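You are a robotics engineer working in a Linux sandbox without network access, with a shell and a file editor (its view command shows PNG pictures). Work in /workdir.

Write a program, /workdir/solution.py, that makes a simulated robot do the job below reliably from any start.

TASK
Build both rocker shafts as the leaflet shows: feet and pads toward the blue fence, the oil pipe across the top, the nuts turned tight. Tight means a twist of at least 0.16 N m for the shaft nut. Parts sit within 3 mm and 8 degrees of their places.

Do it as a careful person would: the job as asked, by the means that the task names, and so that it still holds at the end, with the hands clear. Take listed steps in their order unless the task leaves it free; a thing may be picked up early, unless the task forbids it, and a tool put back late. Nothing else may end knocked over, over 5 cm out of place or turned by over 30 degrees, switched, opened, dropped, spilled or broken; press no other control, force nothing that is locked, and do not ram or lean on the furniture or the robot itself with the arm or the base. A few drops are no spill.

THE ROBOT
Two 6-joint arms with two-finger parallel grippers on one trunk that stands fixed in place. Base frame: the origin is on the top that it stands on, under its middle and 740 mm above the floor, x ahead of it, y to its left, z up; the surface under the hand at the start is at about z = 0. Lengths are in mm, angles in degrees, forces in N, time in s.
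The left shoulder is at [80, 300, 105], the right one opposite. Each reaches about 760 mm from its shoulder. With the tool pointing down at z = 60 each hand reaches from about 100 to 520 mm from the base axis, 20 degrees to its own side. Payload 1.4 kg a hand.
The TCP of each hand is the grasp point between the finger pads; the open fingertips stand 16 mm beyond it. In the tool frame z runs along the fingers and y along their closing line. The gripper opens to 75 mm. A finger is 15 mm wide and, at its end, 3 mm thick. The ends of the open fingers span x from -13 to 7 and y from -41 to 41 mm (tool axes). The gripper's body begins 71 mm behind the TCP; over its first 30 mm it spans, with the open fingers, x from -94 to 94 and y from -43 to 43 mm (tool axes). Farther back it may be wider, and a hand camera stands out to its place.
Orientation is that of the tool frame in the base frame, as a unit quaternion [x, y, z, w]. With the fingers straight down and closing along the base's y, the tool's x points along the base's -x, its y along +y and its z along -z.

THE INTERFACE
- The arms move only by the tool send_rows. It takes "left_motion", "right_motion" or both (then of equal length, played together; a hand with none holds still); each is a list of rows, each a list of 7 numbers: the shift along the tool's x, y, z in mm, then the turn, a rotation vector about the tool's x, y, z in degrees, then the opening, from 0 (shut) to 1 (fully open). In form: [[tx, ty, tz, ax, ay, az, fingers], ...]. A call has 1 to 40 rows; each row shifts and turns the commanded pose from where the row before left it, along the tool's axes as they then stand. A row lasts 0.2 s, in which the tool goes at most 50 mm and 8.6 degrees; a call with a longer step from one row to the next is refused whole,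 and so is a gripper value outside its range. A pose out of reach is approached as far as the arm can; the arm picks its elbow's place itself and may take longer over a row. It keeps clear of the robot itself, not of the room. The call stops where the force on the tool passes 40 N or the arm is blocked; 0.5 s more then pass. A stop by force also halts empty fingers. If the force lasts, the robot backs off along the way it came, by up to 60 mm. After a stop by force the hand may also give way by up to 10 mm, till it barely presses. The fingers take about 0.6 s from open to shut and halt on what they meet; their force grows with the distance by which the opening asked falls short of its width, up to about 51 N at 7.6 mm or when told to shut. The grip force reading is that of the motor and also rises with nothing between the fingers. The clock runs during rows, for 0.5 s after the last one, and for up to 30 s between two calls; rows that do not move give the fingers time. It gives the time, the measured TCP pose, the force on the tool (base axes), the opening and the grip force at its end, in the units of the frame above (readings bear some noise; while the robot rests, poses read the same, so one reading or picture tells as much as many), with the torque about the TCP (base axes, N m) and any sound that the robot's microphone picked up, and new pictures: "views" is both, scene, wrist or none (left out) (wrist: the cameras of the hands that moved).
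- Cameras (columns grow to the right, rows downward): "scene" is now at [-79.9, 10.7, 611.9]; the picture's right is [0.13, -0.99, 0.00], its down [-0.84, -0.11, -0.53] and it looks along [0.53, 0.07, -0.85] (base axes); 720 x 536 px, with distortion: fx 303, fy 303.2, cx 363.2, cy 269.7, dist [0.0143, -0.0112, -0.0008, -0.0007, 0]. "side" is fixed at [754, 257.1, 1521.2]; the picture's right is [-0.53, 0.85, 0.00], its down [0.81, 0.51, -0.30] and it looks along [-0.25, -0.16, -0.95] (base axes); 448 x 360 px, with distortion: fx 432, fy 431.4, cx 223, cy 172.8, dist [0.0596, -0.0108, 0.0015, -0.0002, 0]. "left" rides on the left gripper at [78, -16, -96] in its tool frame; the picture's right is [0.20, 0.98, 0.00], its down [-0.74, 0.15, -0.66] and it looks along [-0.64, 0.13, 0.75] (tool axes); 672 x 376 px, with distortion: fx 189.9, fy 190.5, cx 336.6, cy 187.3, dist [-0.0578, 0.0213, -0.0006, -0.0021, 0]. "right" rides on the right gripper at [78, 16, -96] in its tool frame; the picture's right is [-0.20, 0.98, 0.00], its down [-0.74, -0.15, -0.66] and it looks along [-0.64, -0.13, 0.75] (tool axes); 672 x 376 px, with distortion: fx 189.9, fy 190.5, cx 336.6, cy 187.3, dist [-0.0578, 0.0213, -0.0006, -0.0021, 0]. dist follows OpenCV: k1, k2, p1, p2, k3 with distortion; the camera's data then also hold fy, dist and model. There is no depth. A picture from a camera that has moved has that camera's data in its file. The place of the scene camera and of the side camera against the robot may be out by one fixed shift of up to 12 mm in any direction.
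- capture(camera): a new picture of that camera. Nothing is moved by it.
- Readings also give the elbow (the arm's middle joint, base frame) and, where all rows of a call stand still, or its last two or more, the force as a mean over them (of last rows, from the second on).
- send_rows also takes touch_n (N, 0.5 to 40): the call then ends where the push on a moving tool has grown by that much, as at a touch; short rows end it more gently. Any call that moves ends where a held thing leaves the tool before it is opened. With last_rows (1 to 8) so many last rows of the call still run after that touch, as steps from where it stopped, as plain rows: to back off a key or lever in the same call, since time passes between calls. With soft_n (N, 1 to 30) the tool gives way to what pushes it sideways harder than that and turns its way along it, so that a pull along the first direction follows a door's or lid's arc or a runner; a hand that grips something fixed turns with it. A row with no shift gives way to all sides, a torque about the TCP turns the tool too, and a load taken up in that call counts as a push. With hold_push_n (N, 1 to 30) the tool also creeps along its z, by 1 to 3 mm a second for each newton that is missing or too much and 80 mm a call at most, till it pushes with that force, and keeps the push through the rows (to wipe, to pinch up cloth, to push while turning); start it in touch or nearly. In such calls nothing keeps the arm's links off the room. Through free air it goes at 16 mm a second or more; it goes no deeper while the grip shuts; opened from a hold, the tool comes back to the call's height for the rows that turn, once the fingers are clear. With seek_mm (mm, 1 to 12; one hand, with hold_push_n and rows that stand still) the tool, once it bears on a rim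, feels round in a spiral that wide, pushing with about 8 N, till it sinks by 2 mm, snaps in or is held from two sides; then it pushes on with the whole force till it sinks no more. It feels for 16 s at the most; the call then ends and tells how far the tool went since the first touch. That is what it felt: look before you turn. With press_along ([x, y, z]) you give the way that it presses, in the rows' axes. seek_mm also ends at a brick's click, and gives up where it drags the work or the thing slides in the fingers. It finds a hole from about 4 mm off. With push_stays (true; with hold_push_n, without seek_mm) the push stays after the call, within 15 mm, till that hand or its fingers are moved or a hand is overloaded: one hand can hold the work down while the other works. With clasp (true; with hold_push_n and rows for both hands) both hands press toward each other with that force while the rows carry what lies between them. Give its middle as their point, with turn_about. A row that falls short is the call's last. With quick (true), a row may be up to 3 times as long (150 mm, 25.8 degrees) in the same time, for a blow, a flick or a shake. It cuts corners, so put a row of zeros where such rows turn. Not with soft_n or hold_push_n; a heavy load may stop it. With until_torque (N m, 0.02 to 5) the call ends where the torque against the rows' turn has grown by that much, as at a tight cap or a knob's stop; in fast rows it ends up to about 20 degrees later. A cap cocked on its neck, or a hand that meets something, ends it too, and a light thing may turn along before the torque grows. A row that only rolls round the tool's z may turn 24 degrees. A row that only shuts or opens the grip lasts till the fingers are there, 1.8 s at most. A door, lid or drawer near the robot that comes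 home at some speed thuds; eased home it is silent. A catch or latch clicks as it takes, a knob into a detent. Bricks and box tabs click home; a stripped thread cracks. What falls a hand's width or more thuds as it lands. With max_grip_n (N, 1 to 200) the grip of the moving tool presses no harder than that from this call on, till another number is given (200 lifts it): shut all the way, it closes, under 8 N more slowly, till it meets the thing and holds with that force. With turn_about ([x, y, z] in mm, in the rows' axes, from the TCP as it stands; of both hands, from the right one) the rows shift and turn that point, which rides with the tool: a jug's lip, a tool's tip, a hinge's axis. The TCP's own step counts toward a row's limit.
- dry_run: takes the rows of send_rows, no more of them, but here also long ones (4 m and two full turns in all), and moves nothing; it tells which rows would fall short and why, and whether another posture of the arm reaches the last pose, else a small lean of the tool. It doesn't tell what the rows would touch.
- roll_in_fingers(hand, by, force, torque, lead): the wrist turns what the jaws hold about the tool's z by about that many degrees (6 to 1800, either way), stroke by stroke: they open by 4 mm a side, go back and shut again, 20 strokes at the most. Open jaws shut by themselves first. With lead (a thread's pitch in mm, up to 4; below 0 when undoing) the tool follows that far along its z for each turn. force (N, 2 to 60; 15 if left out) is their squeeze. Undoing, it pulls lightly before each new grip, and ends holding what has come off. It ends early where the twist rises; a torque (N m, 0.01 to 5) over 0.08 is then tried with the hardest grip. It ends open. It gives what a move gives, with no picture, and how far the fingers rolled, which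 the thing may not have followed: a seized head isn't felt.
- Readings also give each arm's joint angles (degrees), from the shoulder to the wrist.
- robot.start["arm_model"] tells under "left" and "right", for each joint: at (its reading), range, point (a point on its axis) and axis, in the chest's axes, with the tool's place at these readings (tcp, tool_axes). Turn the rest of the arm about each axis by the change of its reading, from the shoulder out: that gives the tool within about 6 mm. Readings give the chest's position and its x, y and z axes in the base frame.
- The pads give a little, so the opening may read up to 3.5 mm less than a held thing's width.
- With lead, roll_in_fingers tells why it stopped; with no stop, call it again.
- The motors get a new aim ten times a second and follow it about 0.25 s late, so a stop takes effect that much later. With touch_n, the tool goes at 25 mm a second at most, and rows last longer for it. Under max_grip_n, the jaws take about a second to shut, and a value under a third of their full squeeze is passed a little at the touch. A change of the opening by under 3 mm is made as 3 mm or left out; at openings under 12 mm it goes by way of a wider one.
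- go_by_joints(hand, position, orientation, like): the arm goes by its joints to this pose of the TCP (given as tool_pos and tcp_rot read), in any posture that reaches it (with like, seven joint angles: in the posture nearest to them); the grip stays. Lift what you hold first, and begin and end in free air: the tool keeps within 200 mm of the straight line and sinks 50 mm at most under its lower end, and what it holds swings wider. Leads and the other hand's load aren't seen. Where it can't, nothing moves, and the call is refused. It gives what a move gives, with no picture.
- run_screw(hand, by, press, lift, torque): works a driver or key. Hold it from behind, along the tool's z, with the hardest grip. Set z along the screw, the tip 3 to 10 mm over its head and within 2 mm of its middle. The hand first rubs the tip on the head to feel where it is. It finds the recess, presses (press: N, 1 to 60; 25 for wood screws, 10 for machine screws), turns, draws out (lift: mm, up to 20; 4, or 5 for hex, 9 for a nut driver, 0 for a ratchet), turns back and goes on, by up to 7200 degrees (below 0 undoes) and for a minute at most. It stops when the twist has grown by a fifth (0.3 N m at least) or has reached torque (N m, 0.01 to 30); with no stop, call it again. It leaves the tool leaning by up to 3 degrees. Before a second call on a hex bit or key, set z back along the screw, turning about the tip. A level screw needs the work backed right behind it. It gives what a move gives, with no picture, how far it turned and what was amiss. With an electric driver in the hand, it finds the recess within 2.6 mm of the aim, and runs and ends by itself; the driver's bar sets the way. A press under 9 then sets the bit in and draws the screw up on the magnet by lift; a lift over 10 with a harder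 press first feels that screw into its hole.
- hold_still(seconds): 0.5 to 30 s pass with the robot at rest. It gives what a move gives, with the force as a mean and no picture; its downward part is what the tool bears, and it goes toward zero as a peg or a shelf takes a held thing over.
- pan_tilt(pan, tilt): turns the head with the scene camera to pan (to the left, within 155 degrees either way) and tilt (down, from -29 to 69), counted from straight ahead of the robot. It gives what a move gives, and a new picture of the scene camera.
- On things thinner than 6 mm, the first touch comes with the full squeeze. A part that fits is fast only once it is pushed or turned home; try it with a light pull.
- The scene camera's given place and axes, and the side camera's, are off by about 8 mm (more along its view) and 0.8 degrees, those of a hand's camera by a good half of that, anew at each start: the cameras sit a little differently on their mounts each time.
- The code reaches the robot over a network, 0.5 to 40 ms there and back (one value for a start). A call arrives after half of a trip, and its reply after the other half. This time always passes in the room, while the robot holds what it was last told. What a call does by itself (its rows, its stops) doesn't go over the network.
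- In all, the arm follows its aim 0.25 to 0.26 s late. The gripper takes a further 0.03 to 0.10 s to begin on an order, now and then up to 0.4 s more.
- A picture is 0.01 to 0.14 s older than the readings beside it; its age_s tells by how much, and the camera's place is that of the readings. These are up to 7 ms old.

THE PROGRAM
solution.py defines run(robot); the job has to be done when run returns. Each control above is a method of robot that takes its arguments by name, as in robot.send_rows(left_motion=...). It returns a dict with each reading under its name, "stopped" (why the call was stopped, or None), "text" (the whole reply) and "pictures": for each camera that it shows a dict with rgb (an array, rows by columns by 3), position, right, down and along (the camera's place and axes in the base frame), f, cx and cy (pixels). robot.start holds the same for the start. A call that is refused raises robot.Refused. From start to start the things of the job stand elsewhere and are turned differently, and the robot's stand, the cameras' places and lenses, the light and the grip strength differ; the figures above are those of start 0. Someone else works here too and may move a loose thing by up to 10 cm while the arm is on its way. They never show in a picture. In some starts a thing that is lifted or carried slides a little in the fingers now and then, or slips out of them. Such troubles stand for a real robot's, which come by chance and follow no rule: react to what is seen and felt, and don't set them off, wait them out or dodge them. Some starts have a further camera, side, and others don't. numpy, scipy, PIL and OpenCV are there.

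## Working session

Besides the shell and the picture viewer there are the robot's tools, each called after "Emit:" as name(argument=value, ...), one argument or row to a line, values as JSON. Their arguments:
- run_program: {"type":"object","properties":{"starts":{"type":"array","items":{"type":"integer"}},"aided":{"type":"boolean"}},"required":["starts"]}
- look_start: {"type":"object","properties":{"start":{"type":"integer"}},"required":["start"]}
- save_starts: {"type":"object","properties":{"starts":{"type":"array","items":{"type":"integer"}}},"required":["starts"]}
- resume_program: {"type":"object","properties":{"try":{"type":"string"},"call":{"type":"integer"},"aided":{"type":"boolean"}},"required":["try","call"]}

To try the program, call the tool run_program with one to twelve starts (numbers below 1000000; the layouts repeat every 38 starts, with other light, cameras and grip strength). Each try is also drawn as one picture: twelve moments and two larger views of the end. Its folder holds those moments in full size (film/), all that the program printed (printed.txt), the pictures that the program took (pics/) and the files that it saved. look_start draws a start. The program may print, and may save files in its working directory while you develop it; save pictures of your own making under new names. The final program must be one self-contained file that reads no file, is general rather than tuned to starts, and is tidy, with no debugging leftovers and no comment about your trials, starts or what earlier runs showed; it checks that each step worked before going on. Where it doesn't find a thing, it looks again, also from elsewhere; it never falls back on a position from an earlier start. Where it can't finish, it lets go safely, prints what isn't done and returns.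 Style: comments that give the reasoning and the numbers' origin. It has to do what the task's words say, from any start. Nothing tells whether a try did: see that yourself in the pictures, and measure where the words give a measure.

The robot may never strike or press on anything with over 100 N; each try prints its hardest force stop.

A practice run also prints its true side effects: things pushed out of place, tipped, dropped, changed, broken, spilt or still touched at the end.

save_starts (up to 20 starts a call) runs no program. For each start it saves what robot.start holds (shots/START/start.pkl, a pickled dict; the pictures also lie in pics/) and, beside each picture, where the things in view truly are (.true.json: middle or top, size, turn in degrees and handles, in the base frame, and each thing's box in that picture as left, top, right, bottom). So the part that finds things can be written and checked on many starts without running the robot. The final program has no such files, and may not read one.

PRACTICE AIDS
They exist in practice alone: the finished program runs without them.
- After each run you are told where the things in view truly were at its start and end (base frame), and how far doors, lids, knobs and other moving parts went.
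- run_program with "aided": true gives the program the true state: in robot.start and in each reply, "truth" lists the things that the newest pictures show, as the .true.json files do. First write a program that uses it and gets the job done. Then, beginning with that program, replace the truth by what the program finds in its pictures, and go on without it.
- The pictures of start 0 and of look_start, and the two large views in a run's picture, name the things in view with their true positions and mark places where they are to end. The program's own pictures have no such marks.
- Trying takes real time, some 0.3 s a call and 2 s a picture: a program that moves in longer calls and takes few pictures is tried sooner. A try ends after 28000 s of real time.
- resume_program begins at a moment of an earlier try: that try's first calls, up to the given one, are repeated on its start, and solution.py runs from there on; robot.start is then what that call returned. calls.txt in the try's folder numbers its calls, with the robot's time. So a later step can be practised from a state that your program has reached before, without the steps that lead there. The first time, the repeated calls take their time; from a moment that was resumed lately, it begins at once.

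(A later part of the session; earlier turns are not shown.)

View /workdir/v/a.png

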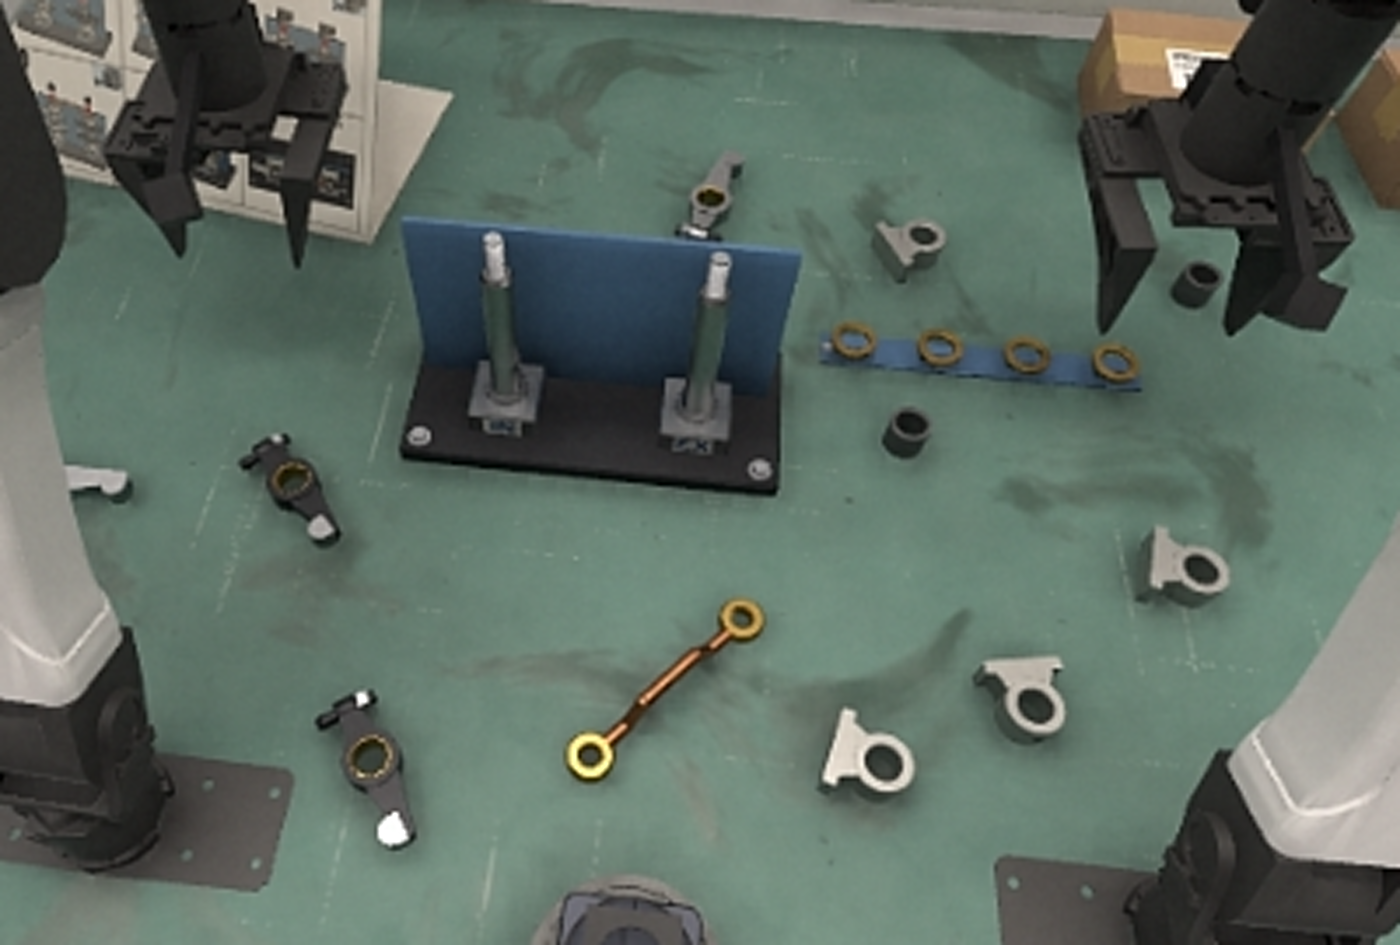

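```bash
cd /workdir; cat > dev/layouts.py <<'E'
import json,glob,pickle,collections
import numpy as np
allt={}
for s in range(38):
    th={}
    for f in glob.glob(f'shots/{s}/pics/*.true.json'):
        d=json.load(open(f))
        for t in d['things']:
            th[(t['name'],tuple(t['centre']))]=t
        if set(d)-{'time_s','things'}: print(d.keys())
    allt[s]=list(th.values())
    st=pickle.load(open(f'shots/{s}/start.pkl','rb'))
    print(s,list(st['pictures']),st['head pan, tilt'],st['left_tool_pos'],st['right_tool_pos'],{c:(p['f'],p['rgb'].shape[:2]) for c,p in st['pictures'].items()})
    for n in sorted(set(t['name'] for t in th.values())):
        print('    ',n,[(t['centre'][0],t['centre'][1],t['yaw']) for t in th.values() if t['name']==n], set((tuple(t['size']),tuple(t['foot_top_z']),t['tilt']) for t in th.values() if t['name']==n))
pickle.dump(allt,open('dev/allt.pkl','wb'))
E
python3 dev/layouts.py | cut -c1-260 | head -150
```

```text
0 ['scene', 'right', 'left', 'side'] [7.6, 58.0] [397.0, 293.8, 117.3] [397.5, -294.5, 125.1] {'scene': (303.0, (536, 720)), 'right': (189.9, (376, 672)), 'left': (189.9, (376, 672)), 'side': (432.0, (360, 448))}
     exhaust rocker [(99.0, 154.0, 36.0), (279.0, 248.0, 47.0)] {((96.0, 38.0, 16.0), (0.0, 16.0), 0)}
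     inlet rocker [(592.0, -18.0, 168.0), (264.0, 412.0, 99.0)] {((104.0, 38.0, 16.0), (0.0, 16.0), 0)}
     oil pipe [(170.0, -12.0, 139.0)] {((158.0, 28.0, 24.0), (0.0, 25.0), 0)}
     shaft nut [(523.0, 48.0, -61.0)] {((23.0, 23.0, 15.0), (0.0, 15.0), 0)}
     shaft pedestal [(134.0, -130.0, -16.0), (183.0, -224.0, -79.0), (553.0, -175.0, 27.0), (282.0, -332.0, -14.0)] {((46.0, 46.0, 22.0), (0.0, 22.0), 0)}
     spacer sleeve [(536.0, -386.0, -102.0), (372.0, -162.0, 86.0)] {((28.0, 28.0, 24.0), (0.0, 24.0), 0)}
     thrust washer [(450.0, -127.0, -90.0), (450.0, -189.0, -90.0), (450.0, -251.0, -90.0), (450.0, -313.0, -90.0)] {((32.0, 32.0, 4.0), (12.0, 16.0), 0)}
1 ['scene', 'right', 'left', 'side'] [15.4, 55.1] [397.9, 294.1, 123.5] [395.3, -294.5, 128.1] {'scene': (302.3, (536, 720)), 'right': (189.9, (376, 672)), 'left': (189.9, (376, 672)), 'side': (314.4, (360, 448))}
     exhaust rocker [(126.0, 75.0, 126.0), (290.0, 287.0, 167.0)] {((96.0, 38.0, 16.0), (0.0, 16.0), 0)}
     inlet rocker [(271.0, 421.0, -134.0), (526.0, 52.0, 22.0)] {((104.0, 38.0, 16.0), (0.0, 16.0), 0)}
     oil pipe [(264.0, -35.0, 70.0)] {((158.0, 28.0, 24.0), (0.0, 25.0), 0)}
     shaft nut [(490.0, -49.0, 14.0)] {((23.0, 23.0, 15.0), (0.0, 15.0), 0)}
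     shaft pedestal [(263.0, 140.0, 119.0), (347.0, -238.0, -149.0), (234.0, -265.0, -22.0), (605.0, -270.0, -88.0)] {((46.0, 46.0, 22.0), (0.0, 22.0), 0)}
     spacer sleeve [(117.0, -102.0, 88.0), (659.0, -108.0, 68.0)] {((28.0, 28.0, 24.0), (0.0, 24.0), 0)}
     thrust washer [(450.0, -127.0, -90.0), (450.0, -189.0, -90.0), (450.0, -251.0, -90.0), (450.0, -313.0, -90.0)] {((32.0, 32.0, 4.0), (12.0, 16.0), 0)}
2 ['scene', 'right', 'left', 'side'] [5.8, 55.0] [397.3, 293.9, 117.8] [398.1, -294.4, 124.9] {'scene': (320.4, (536, 720)), 'right': (189.9, (376, 672)), 'left': (189.9, (376, 672)), 'side': (354.8, (360, 448))}
     exhaust rocker [(253.0, 445.0, -44.0), (357.0, 559.0, 70.0)] {((96.0, 38.0, 16.0), (0.0, 16.0), 0)}
     inlet rocker [(440.0, 323.0, -178.0), (200.0, 313.0, -136.0)] {((104.0, 38.0, 16.0), (0.0, 16.0), 0)}
     oil pipe [(216.0, 142.0, 130.0)] {((158.0, 28.0, 24.0), (0.0, 25.0), 0)}
     shaft nut [(540.0, 221.0, 177.0)] {((23.0, 23.0, 15.0), (0.0, 15.0), 0)}
     shaft pedestal [(302.0, -296.0, -113.0), (383.0, -270.0, -56.0), (194.0, -43.0, -10.0), (552.0, 52.0, 132.0)] {((46.0, 46.0, 22.0), (0.0, 22.0), 0)}
     spacer sleeve [(290.0, -173.0, 61.0), (513.0, -313.0, 132.0)] {((28.0, 28.0, 24.0), (0.0, 24.0), 0)}
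     thrust washer [(450.0, -77.0, -90.0), (450.0, -139.0, -90.0), (450.0, -201.0, -90.0), (450.0, -263.0, -90.0)] {((32.0, 32.0, 4.0), (12.0, 16.0), 0)}
3 ['scene', 'right', 'left', 'side'] [15.7, 58.6] [305.7, 294.1, 145.4] [397.9, -293.6, 124.5] {'scene': (360.5, (536, 720)), 'right': (189.9, (376, 672)), 'left': (189.9, (376, 672)), 'side': (401.6, (360, 448))}
     exhaust rocker [(221.0, 472.0, 84.0), (338.0, 466.0, -29.0)] {((96.0, 38.0, 16.0), (0.0, 16.0), 0)}
     inlet rocker [(338.0, 327.0, -158.0), (492.0, 556.0, -114.0)] {((104.0, 38.0, 16.0), (0.0, 16.0), 0)}
     oil pipe [(124.0, -13.0, 98.0)] {((158.0, 28.0, 24.0), (0.0, 25.0), 0)}
     shaft nut [(430.0, 364.0, -129.0)] {((23.0, 23.0, 15.0), (0.0, 15.0), 0)}
     shaft pedestal [(572.0, 79.0, -39.0), (401.0, -279.0, 78.0), (177.0, 266.0, -151.0), (245.0, -159.0, -90.0)] {((46.0, 46.0, 22.0), (0.0, 22.0), 0)}
     spacer sleeve [(517.0, -100.0, -35.0), (358.0, -120.0, -93.0)] {((28.0, 28.0, 24.0), (0.0, 24.0), 0)}
     thrust washer [(450.0, -27.0, -90.0), (450.0, -89.0, -90.0), (450.0, -151.0, -90.0), (450.0, -213.0, -90.0)] {((32.0, 32.0, 4.0), (12.0, 16.0), 0)}
4 ['scene', 'right', 'left', 'side'] [16.3, 57.3] [305.6, 294.9, 128.7] [398.0, -294.9, 125.4] {'scene': (287.6, (536, 720)), 'right': (189.9, (376, 672)), 'left': (189.9, (376, 672)), 'side': (381.8, (360, 448))}
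     exhaust rocker [(480.0, 387.0, 44.0), (180.0, 495.0, -16.0)] {((96.0, 38.0, 16.0), (0.0, 16.0), 0)}
     inlet rocker [(280.0, 355.0, -86.0), (160.0, 270.0, 80.0)] {((104.0, 38.0, 16.0), (0.0, 16.0), 0)}
     oil pipe [(507.0, 207.0, 32.0)] {((158.0, 28.0, 24.0), (0.0, 25.0), 0)}
     shaft nut [(247.0, 264.0, 72.0)] {((23.0, 23.0, 15.0), (0.0, 15.0), 0)}
     shaft pedestal [(197.0, 67.0, 57.0), (454.0, -338.0, -110.0), (378.0, -258.0, 94.0), (551.0, 68.0, -55.0)] {((46.0, 46.0, 22.0), (0.0, 22.0), 0)}
     spacer sleeve [(338.0, -102.0, 155.0), (277.0, -48.0, 70.0)] {((28.0, 28.0, 24.0), (0.0, 24.0), 0)}
     thrust washer [(450.0, -27.0, -90.0), (450.0, -89.0, -90.0), (450.0, -151.0, -90.0), (450.0, -213.0, -90.0)] {((32.0, 32.0, 4.0), (12.0, 16.0), 0)}
5 ['scene', 'right', 'left', 'side'] [17.5, 59.8] [305.8, 294.0, 129.5] [397.9, -293.8, 125.3] {'scene': (308.0, (536, 720)), 'right': (189.9, (376, 672)), 'left': (189.9, (376, 672)), 'side': (412.0, (360, 448))}
     exhaust rocker [(274.0, 246.0, -131.0), (320.0, 434.0, -118.0)] {((96.0, 38.0, 16.0), (0.0, 16.0), 0)}
     inlet rocker [(401.0, 626.0, 128.0), (433.0, 300.0, 11.0)] {((104.0, 38.0, 16.0), (0.0, 16.0), 0)}
     oil pipe [(169.0, -66.0, 105.0)] {((158.0, 28.0, 24.0), (0.0, 25.0), 0)}
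     shaft nut [(470.0, 191.0, -107.0)] {((23.0, 23.0, 15.0), (0.0, 15.0), 0)}
     shaft pedestal [(179.0, 216.0, 5.0), (471.0, -312.0, -103.0), (240.0, 110.0, 2.0), (328.0, -157.0, -101.0)] {((46.0, 46.0, 22.0), (0.0, 22.0), 0)}
     spacer sleeve [(510.0, -54.0, -67.0), (580.0, -153.0, 153.0)] {((28.0, 28.0, 24.0), (0.0, 24.0), 0)}
     thrust washer [(450.0, -27.0, -90.0), (450.0, -89.0, -90.0), (450.0, -151.0, -90.0), (450.0, -213.0, -90.0)] {((32.0, 32.0, 4.0), (12.0, 16.0), 0)}
6 ['scene', 'right', 'left', 'side'] [0.5, 56.5] [397.5, 294.7, 116.8] [397.6, -294.6, 124.7] {'scene': (286.2, (536, 720)), 'right': (189.9, (376, 672)), 'left': (189.9, (376, 672)), 'side': (432.1, (360, 448))}
     exhaust rocker [(472.0, 359.0, 57.0), (373.0, 244.0, 79.0)] {((96.0, 38.0, 16.0), (0.0, 16.0), 0)}
     inlet rocker [(166.0, 104.0, -42.0), (540.0, 57.0, 9.0)] {((104.0, 38.0, 16.0), (0.0, 16.0), 0)}
     oil pipe [(268.0, 55.0, -80.0)] {((158.0, 28.0, 24.0), (0.0, 25.0), 0)}
     shaft nut [(474.0, 228.0, 14.0)] {((23.0, 23.0, 15.0), (0.0, 15.0), 0)}
     shaft pedestal [(361.0, -141.0, 85.0), (187.0, -26.0, -15.0), (330.0, -351.0, 70.0), (243.0, -135.0, 178.0)] {((46.0, 46.0, 22.0), (0.0, 22.0), 0)}
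     spacer sleeve [(419.0, -389.0, -114.0), (143.0, -237.0, -35.0)] {((28.0, 28.0, 24.0), (0.0, 24.0), 0)}
     thrust washer [(450.0, -127.0, -90.0), (450.0, -189.0, -90.0), (450.0, -251.0, -90.0), (450.0, -313.0, -90.0)] {((32.0, 32.0, 4.0), (12.0, 16.0), 0)}
7 ['scene', 'right', 'left', 'side'] [12.9, 66.8] [397.1, 294.0, 117.6] [398.5, -295.2, 125.0] {'scene': (295.1, (536, 720)), 'right': (189.9, (376, 672)), 'left': (189.9, (376, 672)), 'side': (493.4, (360, 448))}
     exhaust rocker [(162.0, 236.0, -100.0), (449.0, 536.0, -60.0)] {((96.0, 38.0, 16.0), (0.0, 16.0), 0)}
     inlet rocker [(87.0, 465.0, -74.0), (322.0, 377.0, 132.0)] {((104.0, 38.0, 16.0), (0.0, 16.0), 0)}
     oil pipe [(493.0, -25.0, -101.0)] {((158.0, 28.0, 24.0), (0.0, 25.0), 0)}
     shaft nut [(247.0, 261.0, -3.0)] {((23.0, 23.0, 15.0), (0.0, 15.0), 0)}
     shaft pedestal [(172.0, -50.0, 52.0), (474.0, 134.0, -78.0), (218.0, -338.0, -63.0), (337.0, -378.0, 167.0)] {((46.0, 46.0, 22.0), (0.0, 22.0), 0)}
     spacer sleeve [(102.0, -114.0, -163.0), (464.0, -168.0, 115.0)] {((28.0, 28.0, 24.0), (0.0, 24.0), 0)}
     thrust washer [(400.0, -77.0, -90.0), (400.0, -139.0, -90.0), (400.0, -201.0, -90.0), (400.0, -263.0, -90.0)] {((32.0, 32.0, 4.0), (12.0, 16.0), 0)}
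8 ['scene', 'right', 'left', 'side'] [17.1, 48.3] [306.0, 294.5, 127.9] [397.6, -294.1, 124.6] {'scene': (297.0, (536, 720)), 'right': (189.9, (376, 672)), 'left': (189.9, (376, 672)), 'side': (395.8, (360, 448))}
     exhaust rocker [(425.0, 533.0, 89.0), (115.0, 512.0, -130.0)] {((96.0, 38.0, 16.0), (0.0, 16.0), 0)}
     inlet rocker [(179.0, 355.0, 129.0), (555.0, 165.0, -158.0)] {((104.0, 38.0, 16.0), (0.0, 16.0), 0)}
     oil pipe [(436.0, 360.0, 159.0)] {((158.0, 28.0, 24.0), (0.0, 25.0), 0)}
     shaft nut [(174.0, 180.0, -102.0)] {((23.0, 23.0, 15.0), (0.0, 15.0), 0)}
     shaft pedestal [(377.0, -64.0, -180.0), (166.0, -9.0, 116.0), (276.0, 210.0, -36.0), (275.0, -145.0, -110.0)] {((46.0, 46.0, 22.0), (0.0, 22.0), 0)}
     spacer sleeve [(274.0, 6.0, -40.0), (604.0, -35.0, -116.0)] {((28.0, 28.0, 24.0), (0.0, 24.0), 0)}
     thrust washer [(450.0, -27.0, -90.0), (450.0, -89.0, -90.0), (450.0, -151.0, -90.0), (450.0, -213.0, -90.0)] {((32.0, 32.0, 4.0), (12.0, 16.0), 0)}
9 ['scene', 'right', 'left', 'side'] [12.3, 61.6] [397.6, 293.7, 116.8] [397.6, -294.3, 124.5] {'scene': (287.1, (536, 720)), 'right': (189.9, (376, 672)), 'left': (189.9, (376, 672)), 'side': (493.4, (360, 448))}
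     exhaust rocker [(282.0, 482.0, 88.0), (230.0, 268.0, 82.0)] {((96.0, 38.0, 16.0), (0.0, 16.0), 0)}
     inlet rocker [(465.0, 263.0, 93.0), (506.0, 152.0, -25.0)] {((104.0, 38.0, 16.0), (0.0, 16.0), 0)}
     oil pipe [(175.0, 70.0, 49.0)] {((158.0, 28.0, 24.0), (0.0, 25.0), 0)}
     shaft nut [(393.0, 345.0, 18.0)] {((23.0, 23.0, 15.0), (0.0, 15.0), 0)}
     shaft pedestal [(524.0, -395.0, -137.0), (589.0, -109.0, 124.0), (293.0, -217.0, 34.0), (152.0, -154.0, -168.0)] {((46.0, 46.0, 22.0), (0.0, 22.0), 0)}
     spacer sleeve [(231.0, -39.0, 160.0), (392.0, -171.0, 6.0)] {((28.0, 28.0, 24.0), (0.0, 24.0), 0)}
     thrust washer [(450.0, -127.0, -90.0), (450.0, -189.0, -90.0), (450.0, -251.0, -90.0), (450.0, -313.0, -90.0)] {((32.0, 32.0, 4.0), (12.0, 16.0), 0)}
10 ['scene', 'right', 'left', 'side'] [-6.7, 58.7] [396.4, 293.8, 123.0] [397.3, -293.9, 125.6] {'scene': (369.0, (536, 720)), 'right': (189.9, (376, 672)), 'left': (189.9, (376, 672)), 'side': (398.8, (360, 448))}
     exhaust rocker [(136.0, 16.0, 101.0), (436.0, 236.0, 24.0)] {((96.0, 38.0, 16.0), (0.0, 16.0), 0)}
     inlet rocker [(123.0, 179.0, -159.0), (439.0, 117.0, -89.0)] {((104.0, 38.0, 16.0), (0.0, 16.0), 0)}
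     oil pipe [(486.0, -4.0, 167.0)] {((158.0, 28.0, 24.0), (0.0, 25.0), 0)}
     shaft nut [(451.0, 322.0, -53.0)] {((23.0, 23.0, 15.0), (0.0, 15.0), 0)}
     shaft pedestal [(576.0, -238.0, 154.0), (222.0, -173.0, -147.0), (390.0, -449.0, -119.0), (477.0, -155.0, -158.0)] {((46.0, 46.0, 22.0), (0.0, 22.0), 0)}
     spacer sleeve [(309.0, -315.0, 95.0), (309.0, -177.0, 73.0)] {((28.0, 28.0, 24.0), (0.0, 24.0), 0)}
     thrust washer [(400.0, -177.0, -90.0), (400.0, -239.0, -90.0), (400.0, -301.0, -90.0), (400.0, -363.0, -90.0)] {((32.0, 32.0, 4.0), (12.0, 16.0), 0)}
11 ['scene', 'right', 'left', 'side'] [20.3, 58.0] [160.2, 542.7, 138.9] [395.7, -294.8, 127.7] {'scene': (286.7, (536, 720)), 'right': (189.9, (376, 672)), 'left': (189.9, (376, 672)), 'side': (414.0, (360, 448))}
     exhaust rocker [(392.0, 496.0, 115.0), (582.0, 513.0, 125.0)] {((96.0, 38.0, 16.0), (0.0, 16.0), 0)}
     inlet rocker [(775.0, 584.0, -14.0), (333.0, 614.0, -94.0)] {((104.0, 38.0, 16.0), (0.0, 16.0), 0)}
     oil pipe [(266.0, 498.0, -32.0)] {((158.0, 28.0, 24.0), (0.0, 25.0), 0)}
     shaft nut [(613.0, 561.0, 51.0)] {((23.0, 23.0, 15.0), (0.0, 15.0), 0)}
     shaft pedestal [(128.0, -19.0, -32.0), (506.0, 213.0, -173.0), (251.0, 345.0, 120.0), (189.0, 446.0, 168.0)] {((46.0, 46.0, 22.0), (0.0, 22.0), 0)}
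     spacer sleeve [(143.0, 237.0, -176.0), (337.0, 401.0, -92.0)] {((28.0, 28.0, 24.0), (0.0, 24.0), 0)}
     thrust washer [(370.0, 158.0, -135.0), (326.0, 114.0, -135.0), (282.0, 70.0, -135.0), (238.0, 26.0, -135.0)] {((32.0, 32.0, 4.0), (12.0, 16.0), 0)}
12 ['scene', 'right', 'left', 'side'] [14.8, 58.6] [305.4, 294.3, 118.1] [397.4, -294.2, 125.1] {'scene': (367.8, (536, 720)), 'right': (189.9, (376, 672)), 'left': (189.9, (376, 672)), 'side': (402.1, (360, 448))}
     exhaust rocker [(395.0, 572.0, -97.0), (156.0, 481.0, -31.0)] {((96.0, 38.0, 16.0), (0.0, 16.0), 0)}
     inlet rocker [(425.0, 430.0, 136.0), (206.0, 350.0, -19.0)] {((104.0, 38.0, 16.0), (0.0, 16.0), 0)}
     oil pipe [(170.0, 188.0, -23.0)] {((158.0, 28.0, 24.0), (0.0, 25.0), 0)}
     shaft nut [(499.0, 230.0, 96.0)] {((23.0, 23.0, 15.0), (0.0, 15.0), 0)}
     shaft pedestal [(595.0, -132.0, 114.0), (376.0, -315.0, -11.0), (131.0, -60.0, 145.0), (362.0, -158.0, 13.0)] {((46.0, 46.0, 22.0), (0.0, 22.0), 0)}
     spacer sleeve [(257.0, 17.0, 9.0), (525.0, 30.0, 157.0)] {((28.0, 28.0, 24.0), (0.0, 24.0), 0)}
     thrust washer [(450.0, -27.0, -90.0), (450.0, -89.0, -90.0), (450.0, -151.0, -90.0), (450.0, -213.0, -90.0)] {((32.0, 32.0, 4.0), (12.0, 16.0), 0)}
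13 ['scene', 'right', 'left', 'side'] [17.3, 51.1] [306.3, 294.7, 127.9] [398.3, -294.8, 124.7] {'scene': (294.9, (536, 720)), 'right': (189.9, (376, 672)), 'left': (189.9, (376, 672)), 'side': (389.6, (360, 448))}
     exhaust rocker [(398.0, 588.0, 98.0), (151.0, 438.0, -36.0)] {((96.0, 38.0, 16.0), (0.0, 16.0), 0)}
     inlet rocker [(253.0, 279.0, 72.0), (413.0, 340.0, -167.0)] {((104.0, 38.0, 16.0), (0.0, 16.0), 0)}
     oil pipe [(428.0, 456.0, 138.0)] {((158.0, 28.0, 24.0), (0.0, 25.0), 0)}
     shaft nut [(234.0, 373.0, 127.0)] {((23.0, 23.0, 15.0), (0.0, 15.0), 0)}
     shaft pedestal [(197.0, 70.0, -163.0), (273.0, -203.0, -41.0), (185.0, -5.0, -29.0), (528.0, -194.0, 15.0)] {((46.0, 46.0, 22.0), (0.0, 22.0), 0)}
     spacer sleeve [(380.0, -261.0, -172.0), (188.0, -96.0, -25.0)] {((28.0, 28.0, 24.0), (0.0, 24.0), 0)}
     thrust washer [(450.0, -27.0, -90.0), (450.0, -89.0, -90.0), (450.0, -151.0, -90.0), (450.0, -213.0, -90.0)] {((32.0, 32.0, 4.0), (12.0, 16.0), 0)}
14 ['scene', 'right', 'left', 'side'] [18.6, 57.0] [305.8, 294.3, 120.8] [397.5, -294.7, 125.3] {'scene': (308.1, (536, 720)), 'right': (189.9, (376, 672)), 'left': (189.9, (376, 672)), 'side': (493.4, (360, 448))}
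     exhaust rocker [(301.0, 672.0, 161.0), (237.0, 513.0, 145.0)] {((96.0, 38.0, 16.0), (0.0, 16.0), 0)}
     inlet rocker [(181.0, 366.0, 11.0), (428.0, 631.0, -99.0)] {((104.0, 38.0, 16.0), (0.0, 16.0), 0)}
     oil pipe [(166.0, 147.0, -94.0)] {((158.0, 28.0, 24.0), (0.0, 25.0), 0)}
     shaft nut [(282.0, 214.0, -91.0)] {((23.0, 23.0, 15.0), (0.0, 15.0), 0)}
     shaft pedestal [(582.0, 62.0, 7.0), (351.0, -19.0, 129.0), (438.0, -224.0, 39.0), (344.0, -168.0, 109.0)] {((46.0, 46.0, 22.0), (0.0, 22.0), 0)}
     spacer sleeve [(369.0, 57.0, -138.0), (255.0, 120.0, -100.0)] {((28.0, 28.0, 24.0), (0.0, 24.0), 0)}
     thrust washer [(450.0, 73.0, -90.0), (450.0, 11.0, -90.0), (450.0, -51.0, -90.0), (450.0, -113.0, -90.0)] {((32.0, 32.0, 4.0), (12.0, 16.0), 0)}
15 ['scene', 'right', 'left', 'side'] [9.3, 61.2] [397.7, 294.2, 118.3] [398.0, -294.9, 125.3] {'scene': (364.4, (536, 720)), 'right': (189.9, (376, 672)), 'left': (189.9, (376, 672)), 'side': (493.4, (360, 448))}
     exhaust rocker [(132.0, 463.0, 155.0), (400.0, 317.0, 105.0)] {((96.0, 38.0, 16.0), (0.0, 16.0), 0)}
     inlet rocker [(51.0, 123.0, -76.0), (266.0, 326.0, -39.0)] {((104.0, 38.0, 16.0), (0.0, 16.0), 0)}
     oil pipe [(176.0, 39.0, 52.0)] {((158.0, 28.0, 24.0), (0.0, 25.0), 0)}
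     shaft nut [(227.0, 421.0, -90.0)] {((23.0, 23.0, 15.0), (0.0, 15.0), 0)}
     shaft pedestal [(541.0, -174.0, -180.0), (513.0, 29.0, -133.0), (192.0, -361.0, -118.0), (507.0, -344.0, -96.0)] {((46.0, 46.0, 22.0), (0.0, 22.0), 0)}
     spacer sleeve [(314.0, -106.0, 132.0), (131.0, -149.0, -170.0)] {((28.0, 28.0, 24.0), (0.0, 24.0), 0)}
     thrust washer [(400.0, -77.0, -90.0), (400.0, -139.0, -90.0), (400.0, -201.0, -90.0), (400.0, -263.0, -90.0)] {((32.0, 32.0, 4.0), (12.0, 16.0), 0)}
16 ['scene', 'right', 'left', 'side'] [13.4, 57.1] [397.0, 294.4, 117.7] [397.7, -293.9, 125.0] {'scene': (313.8, (536, 720)), 'right': (189.9, (376, 672)), 'left': (189.9, (376, 672)), 'side': (373.9, (360, 448))}
     exhaust rocker [(343.0, 362.0, 117.0), (180.0, 270.0, 54.0)] {((96.0, 38.0, 16.0), (0.0, 16.0), 0)}
     inlet rocker [(369.0, 247.0, -26.0), (444.0, 464.0, -169.0)] {((104.0, 38.0, 16.0), (0.0, 16.0), 0)}
     oil pipe [(274.0, 165.0, 92.0)] {((158.0, 28.0, 24.0), (0.0, 25.0), 0)}
     shaft nut [(465.0, 237.0, 58.0)] {((23.0, 23.0, 15.0), (0.0, 15.0), 0)}
     shaft pedestal [(151.0, 28.0, 58.0), (559.0, -191.0, 147.0), (494.0, 77.0, -174.0), (526.0, -17.0, -79.0)] {((46.0, 46.0, 22.0), (0.0, 22.0), 0)}
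     spacer sleeve [(195.0, -49.0, 163.0), (307.0, -151.0, 151.0)] {((28.0, 28.0, 24.0), (0.0, 24.0), 0)}
     thrust washer [(450.0, -127.0, -90.0), (450.0, -189.0, -90.0), (450.0, -251.0, -90.0), (450.0, -313.0, -90.0)] {((32.0, 32.0, 4.0), (12.0, 16.0), 0)}
17 ['scene', 'right', 'left', 'side'] [8.7, 54.3] [397.6, 294.1, 117.8] [397.7, -294.6, 124.9] {'scene': (370.1, (536, 720)), 'right': (189.9, (376, 672)), 'left': (189.9, (376, 672)), 'side': (474.3, (360, 448))}
     exhaust rocker [(525.0, 567.0, -115.0), (685.0, 349.0, -175.0)] {((96.0, 38.0, 16.0), (0.0, 16.0), 0)}
     inlet rocker [(222.0, 347.0, 94.0), (551.0, 294.0, -57.0)] {((104.0, 38.0, 16.0), (0.0, 16.0), 0)}
     oil pipe [(591.0, 152.0, 57.0)] {((158.0, 28.0, 24.0), (0.0, 25.0), 0)}
     shaft nut [(542.0, 401.0, -158.0)] {((23.0, 23.0, 15.0), (0.0, 15.0), 0)}
     shaft pedestal [(432.0, 55.0, 46.0), (277.0, -233.0, 61.0), (367.0, -151.0, 47.0), (160.0, 224.0, -37.0)] {((46.0, 46.0, 22.0), (0.0, 22.0), 0)}
     spacer sleeve [(361.0, -65.0, -179.0), (110.0, 59.0, 62.0)] {((28.0, 28.0, 24.0), (0.0, 24.0), 0)}
     thrust washer [(299.0, -54.0, -135.0), (255.0, -98.0, -135.0), (211.0, -142.0, -135.0), (168.0, -186.0, -135.0)] {((32.0, 32.0, 4.0), (12.0, 16.0), 0)}
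18 ['scene', 'right', 'left', 'side'] [7.7, 60.0] [397.5, 294.1, 116.7] [398.3, -294.3, 124.5] {'scene': (317.1, (536, 720)), 'right': (189.9, (376, 672)), 'left': (189.9, (376, 672)), 'side': (493.4, (360, 448))}
     exhaust rocker [(282.0, 198.0, 73.0), (422.0, 341.0, 88.0)] {((96.0, 38.0, 16.0), (0.0, 16.0), 0)}
     inlet rocker [(153.0, 84.0, 2.0), (317.0, 437.0, -63.0)] {((104.0, 38.0, 16.0), (0.0, 16.0), 0)}
     oil pipe [(553.0, 27.0, -171.0)] {((158.0, 28.0, 24.0), (0.0, 25.0), 0)}
     shaft nut [(213.0, 214.0, 47.0)] {((23.0, 23.0, 15.0), (0.0, 15.0), 0)}
     shaft pedestal [(373.0, -152.0, -125.0), (313.0, -309.0, 50.0), (262.0, -94.0, 163.0), (223.0, -276.0, 85.0)] {((46.0, 46.0, 22.0), (0.0, 22.0), 0)}
```

```bash
cd /workdir; python3 -c "
import cv2,numpy as np
for k in range(4):
    ims=[cv2.imread(f'shots/{s}/pics/000_scene.png') for s in range(k*9+2,k*9+11)]
    ims=[cv2.resize(i,(640,476),interpolation=cv2.INTER_AREA) for i in ims]
    cv2.imwrite(f'v/m{k}.png',np.vstack([np.hstack(ims[r*3:r*3+3]) for r in range(3)]))
"
```

```text
(no output)
```

View /workdir/v/m0.png

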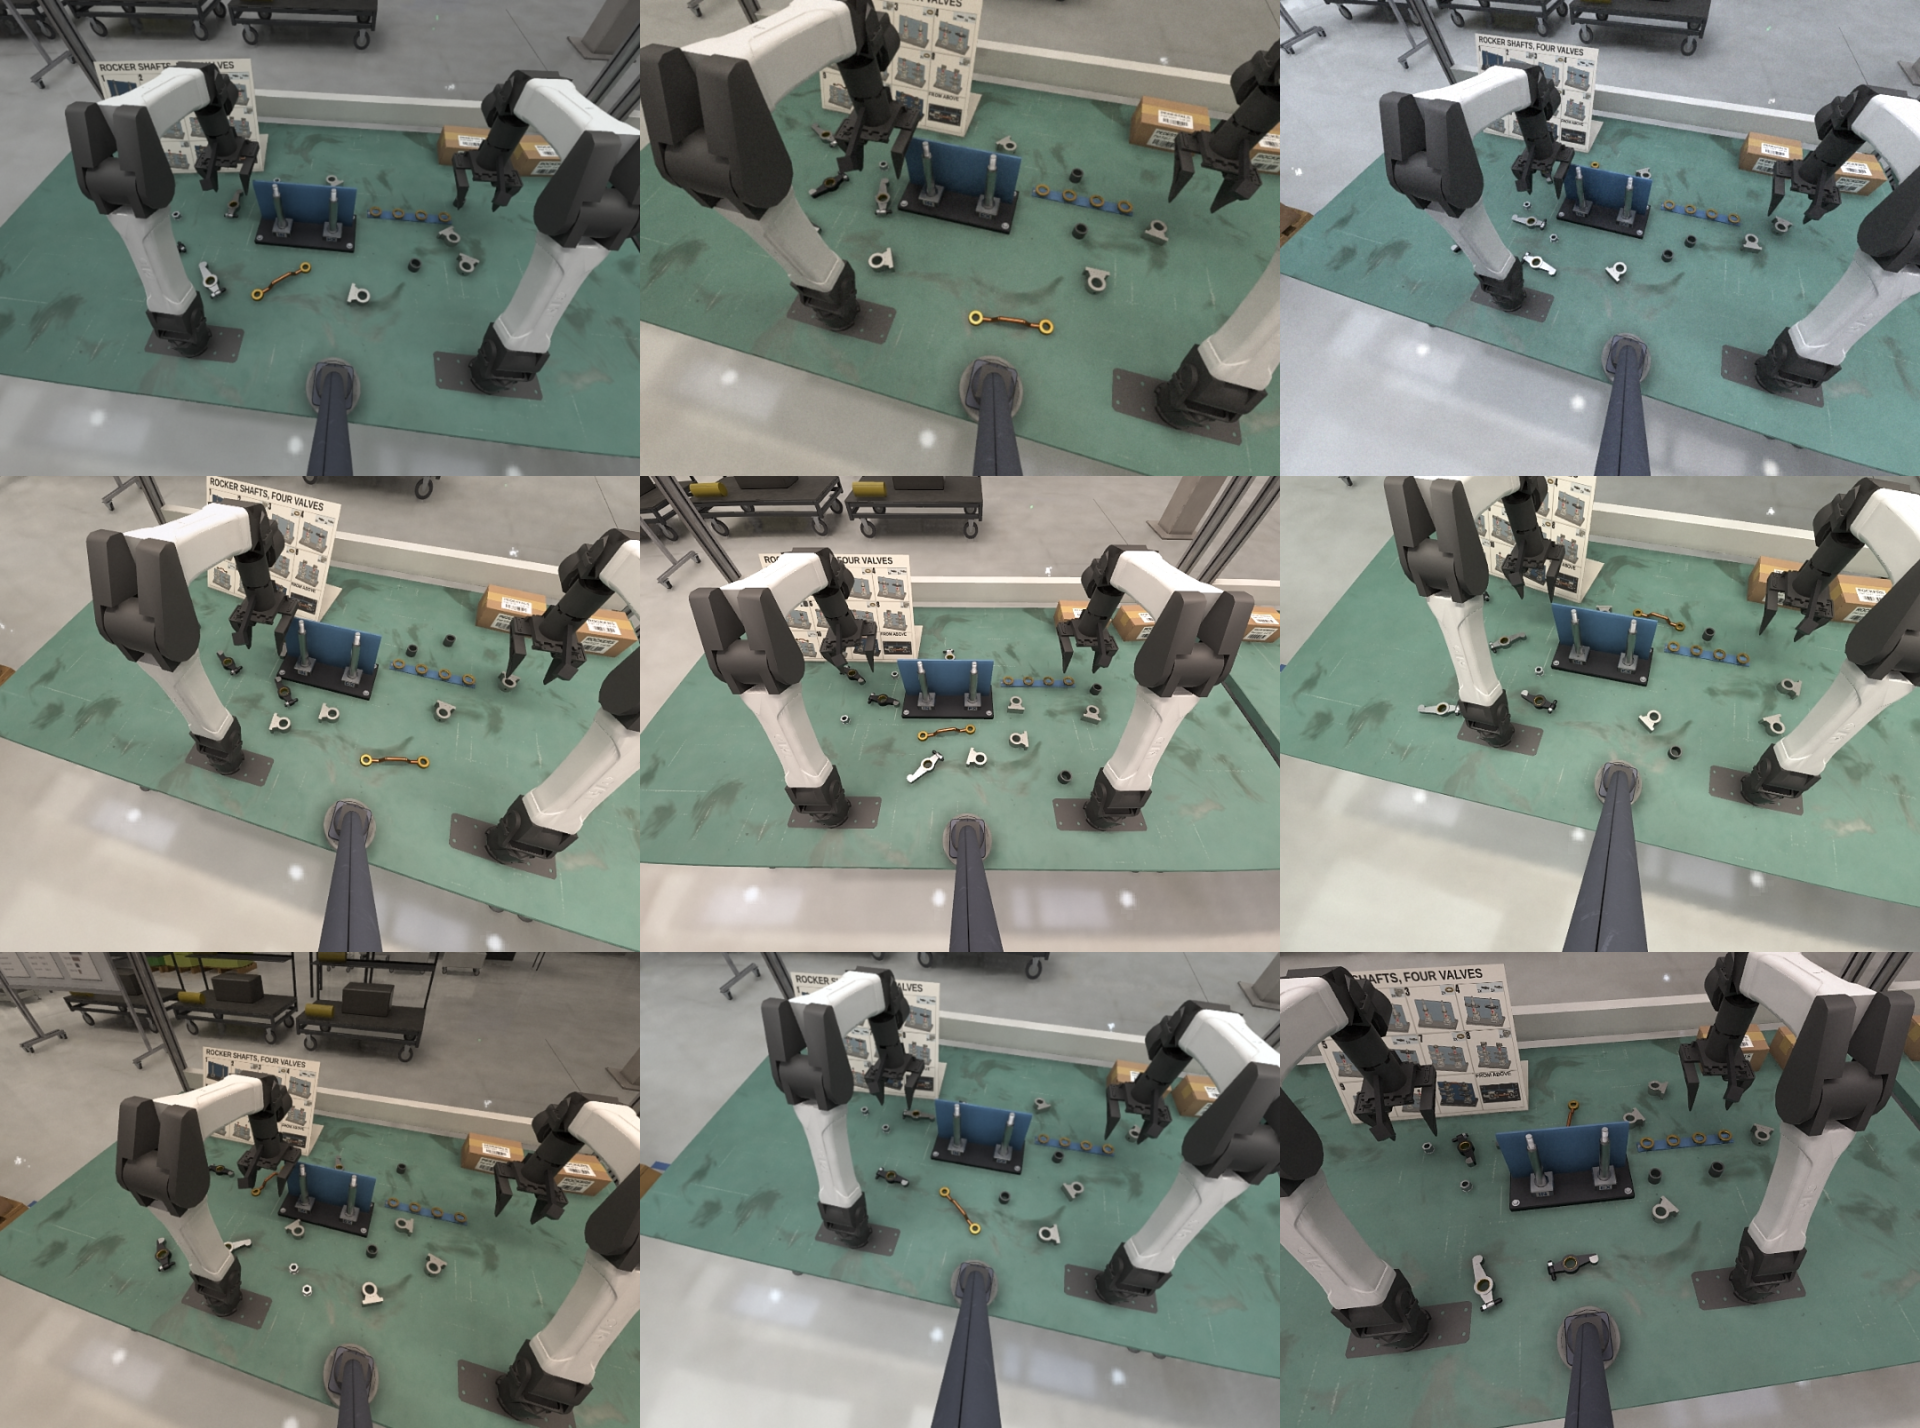

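```bash
cd /workdir; cat > dev/cam.py <<'E'
import numpy as np, cv2
def rays(p,uv):
    uv=np.asarray(uv,float).reshape(-1,1,2)
    K=np.array([[p['f'],0,p['cx']],[0,p.get('fy',p['f']),p['cy']],[0,0,1]])
    n=cv2.undistortPoints(uv,K,np.array(p['dist'],float)).reshape(-1,2)
    return n[:,:1]*np.array(p['right'])+n[:,1:]*np.array(p['down'])+np.array(p['along'])
def onz(p,uv,z):
    r=rays(p,uv); o=np.array(p['position'])
    return o+r*((z-o[2])/r[:,2:3])
def tri(obs):
    A=np.zeros((3,3));b=np.zeros(3)
    for p,uv in obs:
        r=rays(p,uv)[0]; r/=np.linalg.norm(r); M=np.eye(3)-np.outer(r,r); A+=M;b+=M@np.array(p['position'])
    return np.linalg.solve(A,b)
E
python3 -c "
import sys;sys.path.insert(0,'dev')
from cam import *;import pickle
P=pickle.load(open('shots/0/start.pkl','rb'))['pictures']
print(onz(P['scene'],[(307,199)],0), onz(P['left'],[(285,190),(480,245)],0))
print(tri([(P['scene'],(311,70)),(P['side'],(303,375))]))
print('fixture',onz(P['scene'],[(315,258),(422,269)],12),onz(P['scene'],[(344,244),(399,248)],30))
import pickle
A=pickle.load(open('dev/allt.pkl','rb'))
import collections
for n in ['exhaust rocker','inlet rocker','oil pipe','shaft nut','shaft pedestal','spacer sleeve','thrust washer']:
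    c=np.array([t['centre'] for s in A for t in A[s] if t['name']==n]); print(n,len(c),c.min(0),c.max(0))
print(set(t['name'] for s in A for t in A[s]))
for s in A: print(s,[(t['centre'][:2],t['yaw']) for t in A[s] if t['name']=='thrust washer'][0], end='; ')
"
```

```text
[[507.82089126 247.23932132   0.        ]] [[522.46449345 239.11761037   0.        ]
 [589.94759183 639.31063783   0.        ]]
[804.72628441 405.2473525  204.46174927]
fixture [[308.92142679 179.13281685  12.        ]
 [311.76417871 -75.40219328  12.        ]] [[346.07810134 114.17417644  30.        ]
 [351.7829637  -16.96488395  30.        ]]
exhaust rocker 76 [99. 16.  8.] [754. 672.   8.]
inlet rocker 75 [  51. -149.    8.] [775. 631.   8.]
oil pipe 38 [ 119. -464.   12.] [591. 498.  12.]
shaft nut 39 [ 132. -138.    8.] [613. 620.   8.]
shaft pedestal 152 [  62. -526.   11.] [671. 446.  11.]
spacer sleeve 76 [  91. -583.   12.] [659. 401.  12.]
thrust washer 152 [ 168. -613.   14.] [450. 158.  14.]
{'oil pipe', 'shaft nut', 'shaft pedestal', 'spacer sleeve', 'thrust washer', 'inlet rocker', 'exhaust rocker'}
0 ([450.0, -127.0], -90.0); 1 ([450.0, -127.0], -90.0); 2 ([450.0, -77.0], -90.0); 3 ([450.0, -27.0], -90.0); 4 ([450.0, -27.0], -90.0); 5 ([450.0, -27.0], -90.0); 6 ([450.0, -127.0], -90.0); 7 ([400.0, -77.0], -90.0); 8 ([450.0, -27.0], -90.0); 9 ([450.0, -127.0], -90.0); 10 ([400.0, -177.0], -90.0); 11 ([370.0, 158.0], -135.0); 12 ([450.0, -27.0], -90.0); 13 ([450.0, -27.0], -90.0); 14 ([450.0, 73.0], -90.0); 15 ([400.0, -77.0], -90.0); 16 ([450.0, -127.0], -90.0); 17 ([299.0, -54.0], -135.0); 18 ([450.0, -127.0], -90.0); 19 ([370.0, 16.0], -135.0); 20 ([450.0, -127.0], -90.0); 21 ([450.0, -127.0], -90.0); 22 ([450.0, -77.0], -90.0); 23 ([450.0, -327.0], -90.0); 24 ([450.0, -27.0], -90.0);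 25 ([450.0, -127.0], -90.0); 26 ([400.0, -77.0], -90.0); 27 ([450.0, -127.0], -90.0); 28 ([450.0, -77.0], -90.0); 29 ([450.0, -427.0], -90.0); 30 ([450.0, -227.0], -90.0); 31 ([450.0, -27.0], -90.0); 32 ([450.0, -127.0], -90.0); 33 ([450.0, -177.0], -90.0); 34 ([450.0, -127.0], -90.0); 35 ([450.0, -177.0], -90.0); 36 ([450.0, -177.0], -90.0); 37 ([450.0, 73.0], -90.0); 
```

```bash
cd /workdir; python3 -c "
import cv2,numpy as np
ims=[cv2.imread(f'shots/{s}/pics/000_scene.png') for s in [11,17,19,23,29,37]]
ims=[cv2.resize(i,(640,476),interpolation=cv2.INTER_AREA) for i in ims]
cv2.imwrite(f'v/m.png',np.vstack([np.hstack(ims[r*3:r*3+3]) for r in range(2)]))
import pickle
for s in range(38):
    st=pickle.load(open(f'shots/{s}/start.pkl','rb'))
    print(s,len(st['pictures']),np.round(st['left_tool_pos']),np.round(st['right_tool_pos']),st['left_tcp_rot'][:2],st['pictures']['scene']['position'],st['head pan, tilt'])
"
cat > solution.py <<'E'
import numpy as np
from scipy.spatial.transform import Rotation as Rot
def run(robot):
    s=robot.start
    def pose(r,h): return np.array(r[h+'_tool_pos']),Rot.from_quat(r[h+'_tcp_rot'])
    down=Rot.from_quat([0,1,0,0])
    def go(h,p,R):
        try:
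            r=robot.go_by_joints(hand=h,position=list(map(float,p)),orientation=list(map(float,R.as_quat())))
            print(p,r['text'])
        except robot.Refused as e: print('refused',p,e)
    for p,pitch in [((400,330,220),-45),((430,300,260),-50),((450,400,260),-50),((450,480,260),-50),((420,480,170),-50),((420,400,170),-50),((420,320,170),-50)]:
        go('left',p,Rot.from_euler('y',pitch+25,degrees=True)*down)
        r=robot.capture(camera='left')
    print(r.keys())
    go('left',(250,450,250),down)
    robot.pan_tilt(pan=25,tilt=35)
E
```

```text
0 4 [397. 294. 117.] [ 398. -294.  125.] [-0.003, 1.0] [-79.9  10.7 611.9] [7.6, 58.0]
1 4 [398. 294. 124.] [ 395. -294.  128.] [-0.002, 1.0] [-78.2  22.5 616.1] [15.4, 55.1]
2 4 [397. 294. 118.] [ 398. -294.  125.] [-0.002, 1.0] [-75.5   8.6 616.2] [5.8, 55.0]
3 4 [306. 294. 145.] [ 398. -294.  124.] [-0.002, 1.0] [-83.1  21.6 611. ] [15.7, 58.6]
4 4 [306. 295. 129.] [ 398. -295.  125.] [-0.002, 1.0] [-81.5  22.9 612.9] [16.3, 57.3]
5 4 [306. 294. 130.] [ 398. -294.  125.] [-0.002, 1.0] [-85.5  23.5 609.4] [17.5, 59.8]
6 4 [398. 295. 117.] [ 398. -295.  125.] [-0.002, 1.0] [-77.1   0.8 613.9] [0.5, 56.5]
7 4 [397. 294. 118.] [ 398. -295.  125.] [-0.002, 1.0] [-94.5  15.  600.4] [12.9, 66.8]
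8 4 [306. 294. 128.] [ 398. -294.  125.] [-0.002, 1.0] [-70.6  27.5 626.7] [17.1, 48.3]
9 4 [398. 294. 117.] [ 398. -294.  124.] [-0.002, 1.0] [-86.2  16.1 607. ] [12.3, 61.6]
10 4 [396. 294. 123.] [ 397. -294.  126.] [-0.002, 1.0] [-80.8  -9.3 610.8] [-6.7, 58.7]
11 4 [160. 543. 139.] [ 396. -295.  128.] [-0.005, 1.0] [-84.1  27.9 611.9] [20.3, 58.0]
12 4 [305. 294. 118.] [ 397. -294.  125.] [-0.002, 1.0] [-82.7  20.4 611. ] [14.8, 58.6]
13 4 [306. 295. 128.] [ 398. -295.  125.] [-0.002, 1.0] [-73.9  26.8 622.3] [17.3, 51.1]
14 4 [306. 294. 121.] [ 398. -295.  125.] [-0.003, 1.0] [-82.1  26.2 613.2] [18.6, 57.0]
15 4 [398. 294. 118.] [ 398. -295.  125.] [-0.002, 1.0] [-84.8  12.3 607.5] [9.3, 61.2]
16 4 [397. 294. 118.] [ 398. -294.  125.] [-0.003, 1.0] [-80.1  19.  613.2] [13.4, 57.1]
17 4 [398. 294. 118.] [ 398. -295.  125.] [-0.002, 1.0] [-75.   12.9 617.3] [8.7, 54.3]
18 4 [398. 294. 117.] [ 398. -294.  124.] [-0.003, 1.0] [-82.8  10.3 609.1] [7.7, 60.0]
19 4 [306. 294. 112.] [ 397. -295.  125.] [-0.002, 1.0] [-84.9  35.3 614. ] [25.2, 56.5]
20 4 [397. 294. 117.] [ 398. -294.  125.] [-0.001, 1.0] [-81.4  12.8 610.6] [9.2, 58.9]
21 4 [398. 294. 117.] [ 397. -294.  125.] [-0.003, 1.0] [-76.4   2.6 614.7] [1.8, 56.0]
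22 4 [398. 293. 117.] [ 399. -294.  125.] [-0.002, 1.0] [-84.4  16.3 608.6] [12.2, 60.4]
23 4 [397. 294. 120.] [ 306. -295.  127.] [0.0, 1.0] [-83.3 -21.7 610.8] [-15.8, 58.7]
24 4 [306. 294. 129.] [ 398. -295.  125.] [-0.001, 1.0] [-86.9  32.5 611.2] [23.9, 58.5]
25 4 [398. 294. 113.] [ 399. -295.  124.] [-0.001, 1.0] [-79.4   4.2 611.7] [3.0, 58.1]
26 4 [398. 294. 114.] [ 398. -294.  125.] [-0.002, 1.0] [-88.1  16.5 605.5] [12.9, 62.7]
27 4 [397. 295. 117.] [ 397. -294.  126.] [-0.003, 1.0] [-77.5   4.8 613.7] [3.3, 56.7]
28 4 [397. 293. 118.] [ 398. -294.  125.] [-0.001, 1.0] [-76.5  10.1 615.3] [6.9, 55.6]
29 4 [399. 294. 121.] [ 160. -538.  128.] [-0.003, 1.0] [-79.7 -23.2 614.6] [-16.1, 56.1]
30 4 [398. 294. 117.] [ 398. -294.  125.] [-0.003, 1.0] [-80.7 -13.4 611.5] [-9.5, 58.3]
31 4 [306. 294. 118.] [ 398. -294.  125.] [-0.003, 1.0] [-85.9  37.3 614. ] [26.7, 56.5]
32 4 [398. 293. 121.] [ 397. -294.  126.] [-0.001, 1.0] [-78.    9.9 613.6] [6.9, 56.8]
33 4 [398. 293. 116.] [ 397. -294.  124.] [-0.002, 1.0] [-79.9   6.2 611.4] [4.4, 58.3]
34 4 [398. 294. 116.] [ 398. -295.  125.] [-0.002, 1.0] [-84.9   4.6 606.8] [3.5, 61.7]
35 4 [397. 294. 117.] [ 398. -295.  126.] [-0.001, 1.0] [-81.7   5.1 609.7] [3.7, 59.6]
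36 4 [397. 294. 118.] [ 398. -294.  125.] [-0.003, 1.0] [-72.  -11.8 620.5] [-7.7, 52.1]
37 4 [303. 295. 148.] [ 398. -294.  125.] [-0.002, 1.0] [-87.   40.9 614.9] [29.2, 55.9]
```

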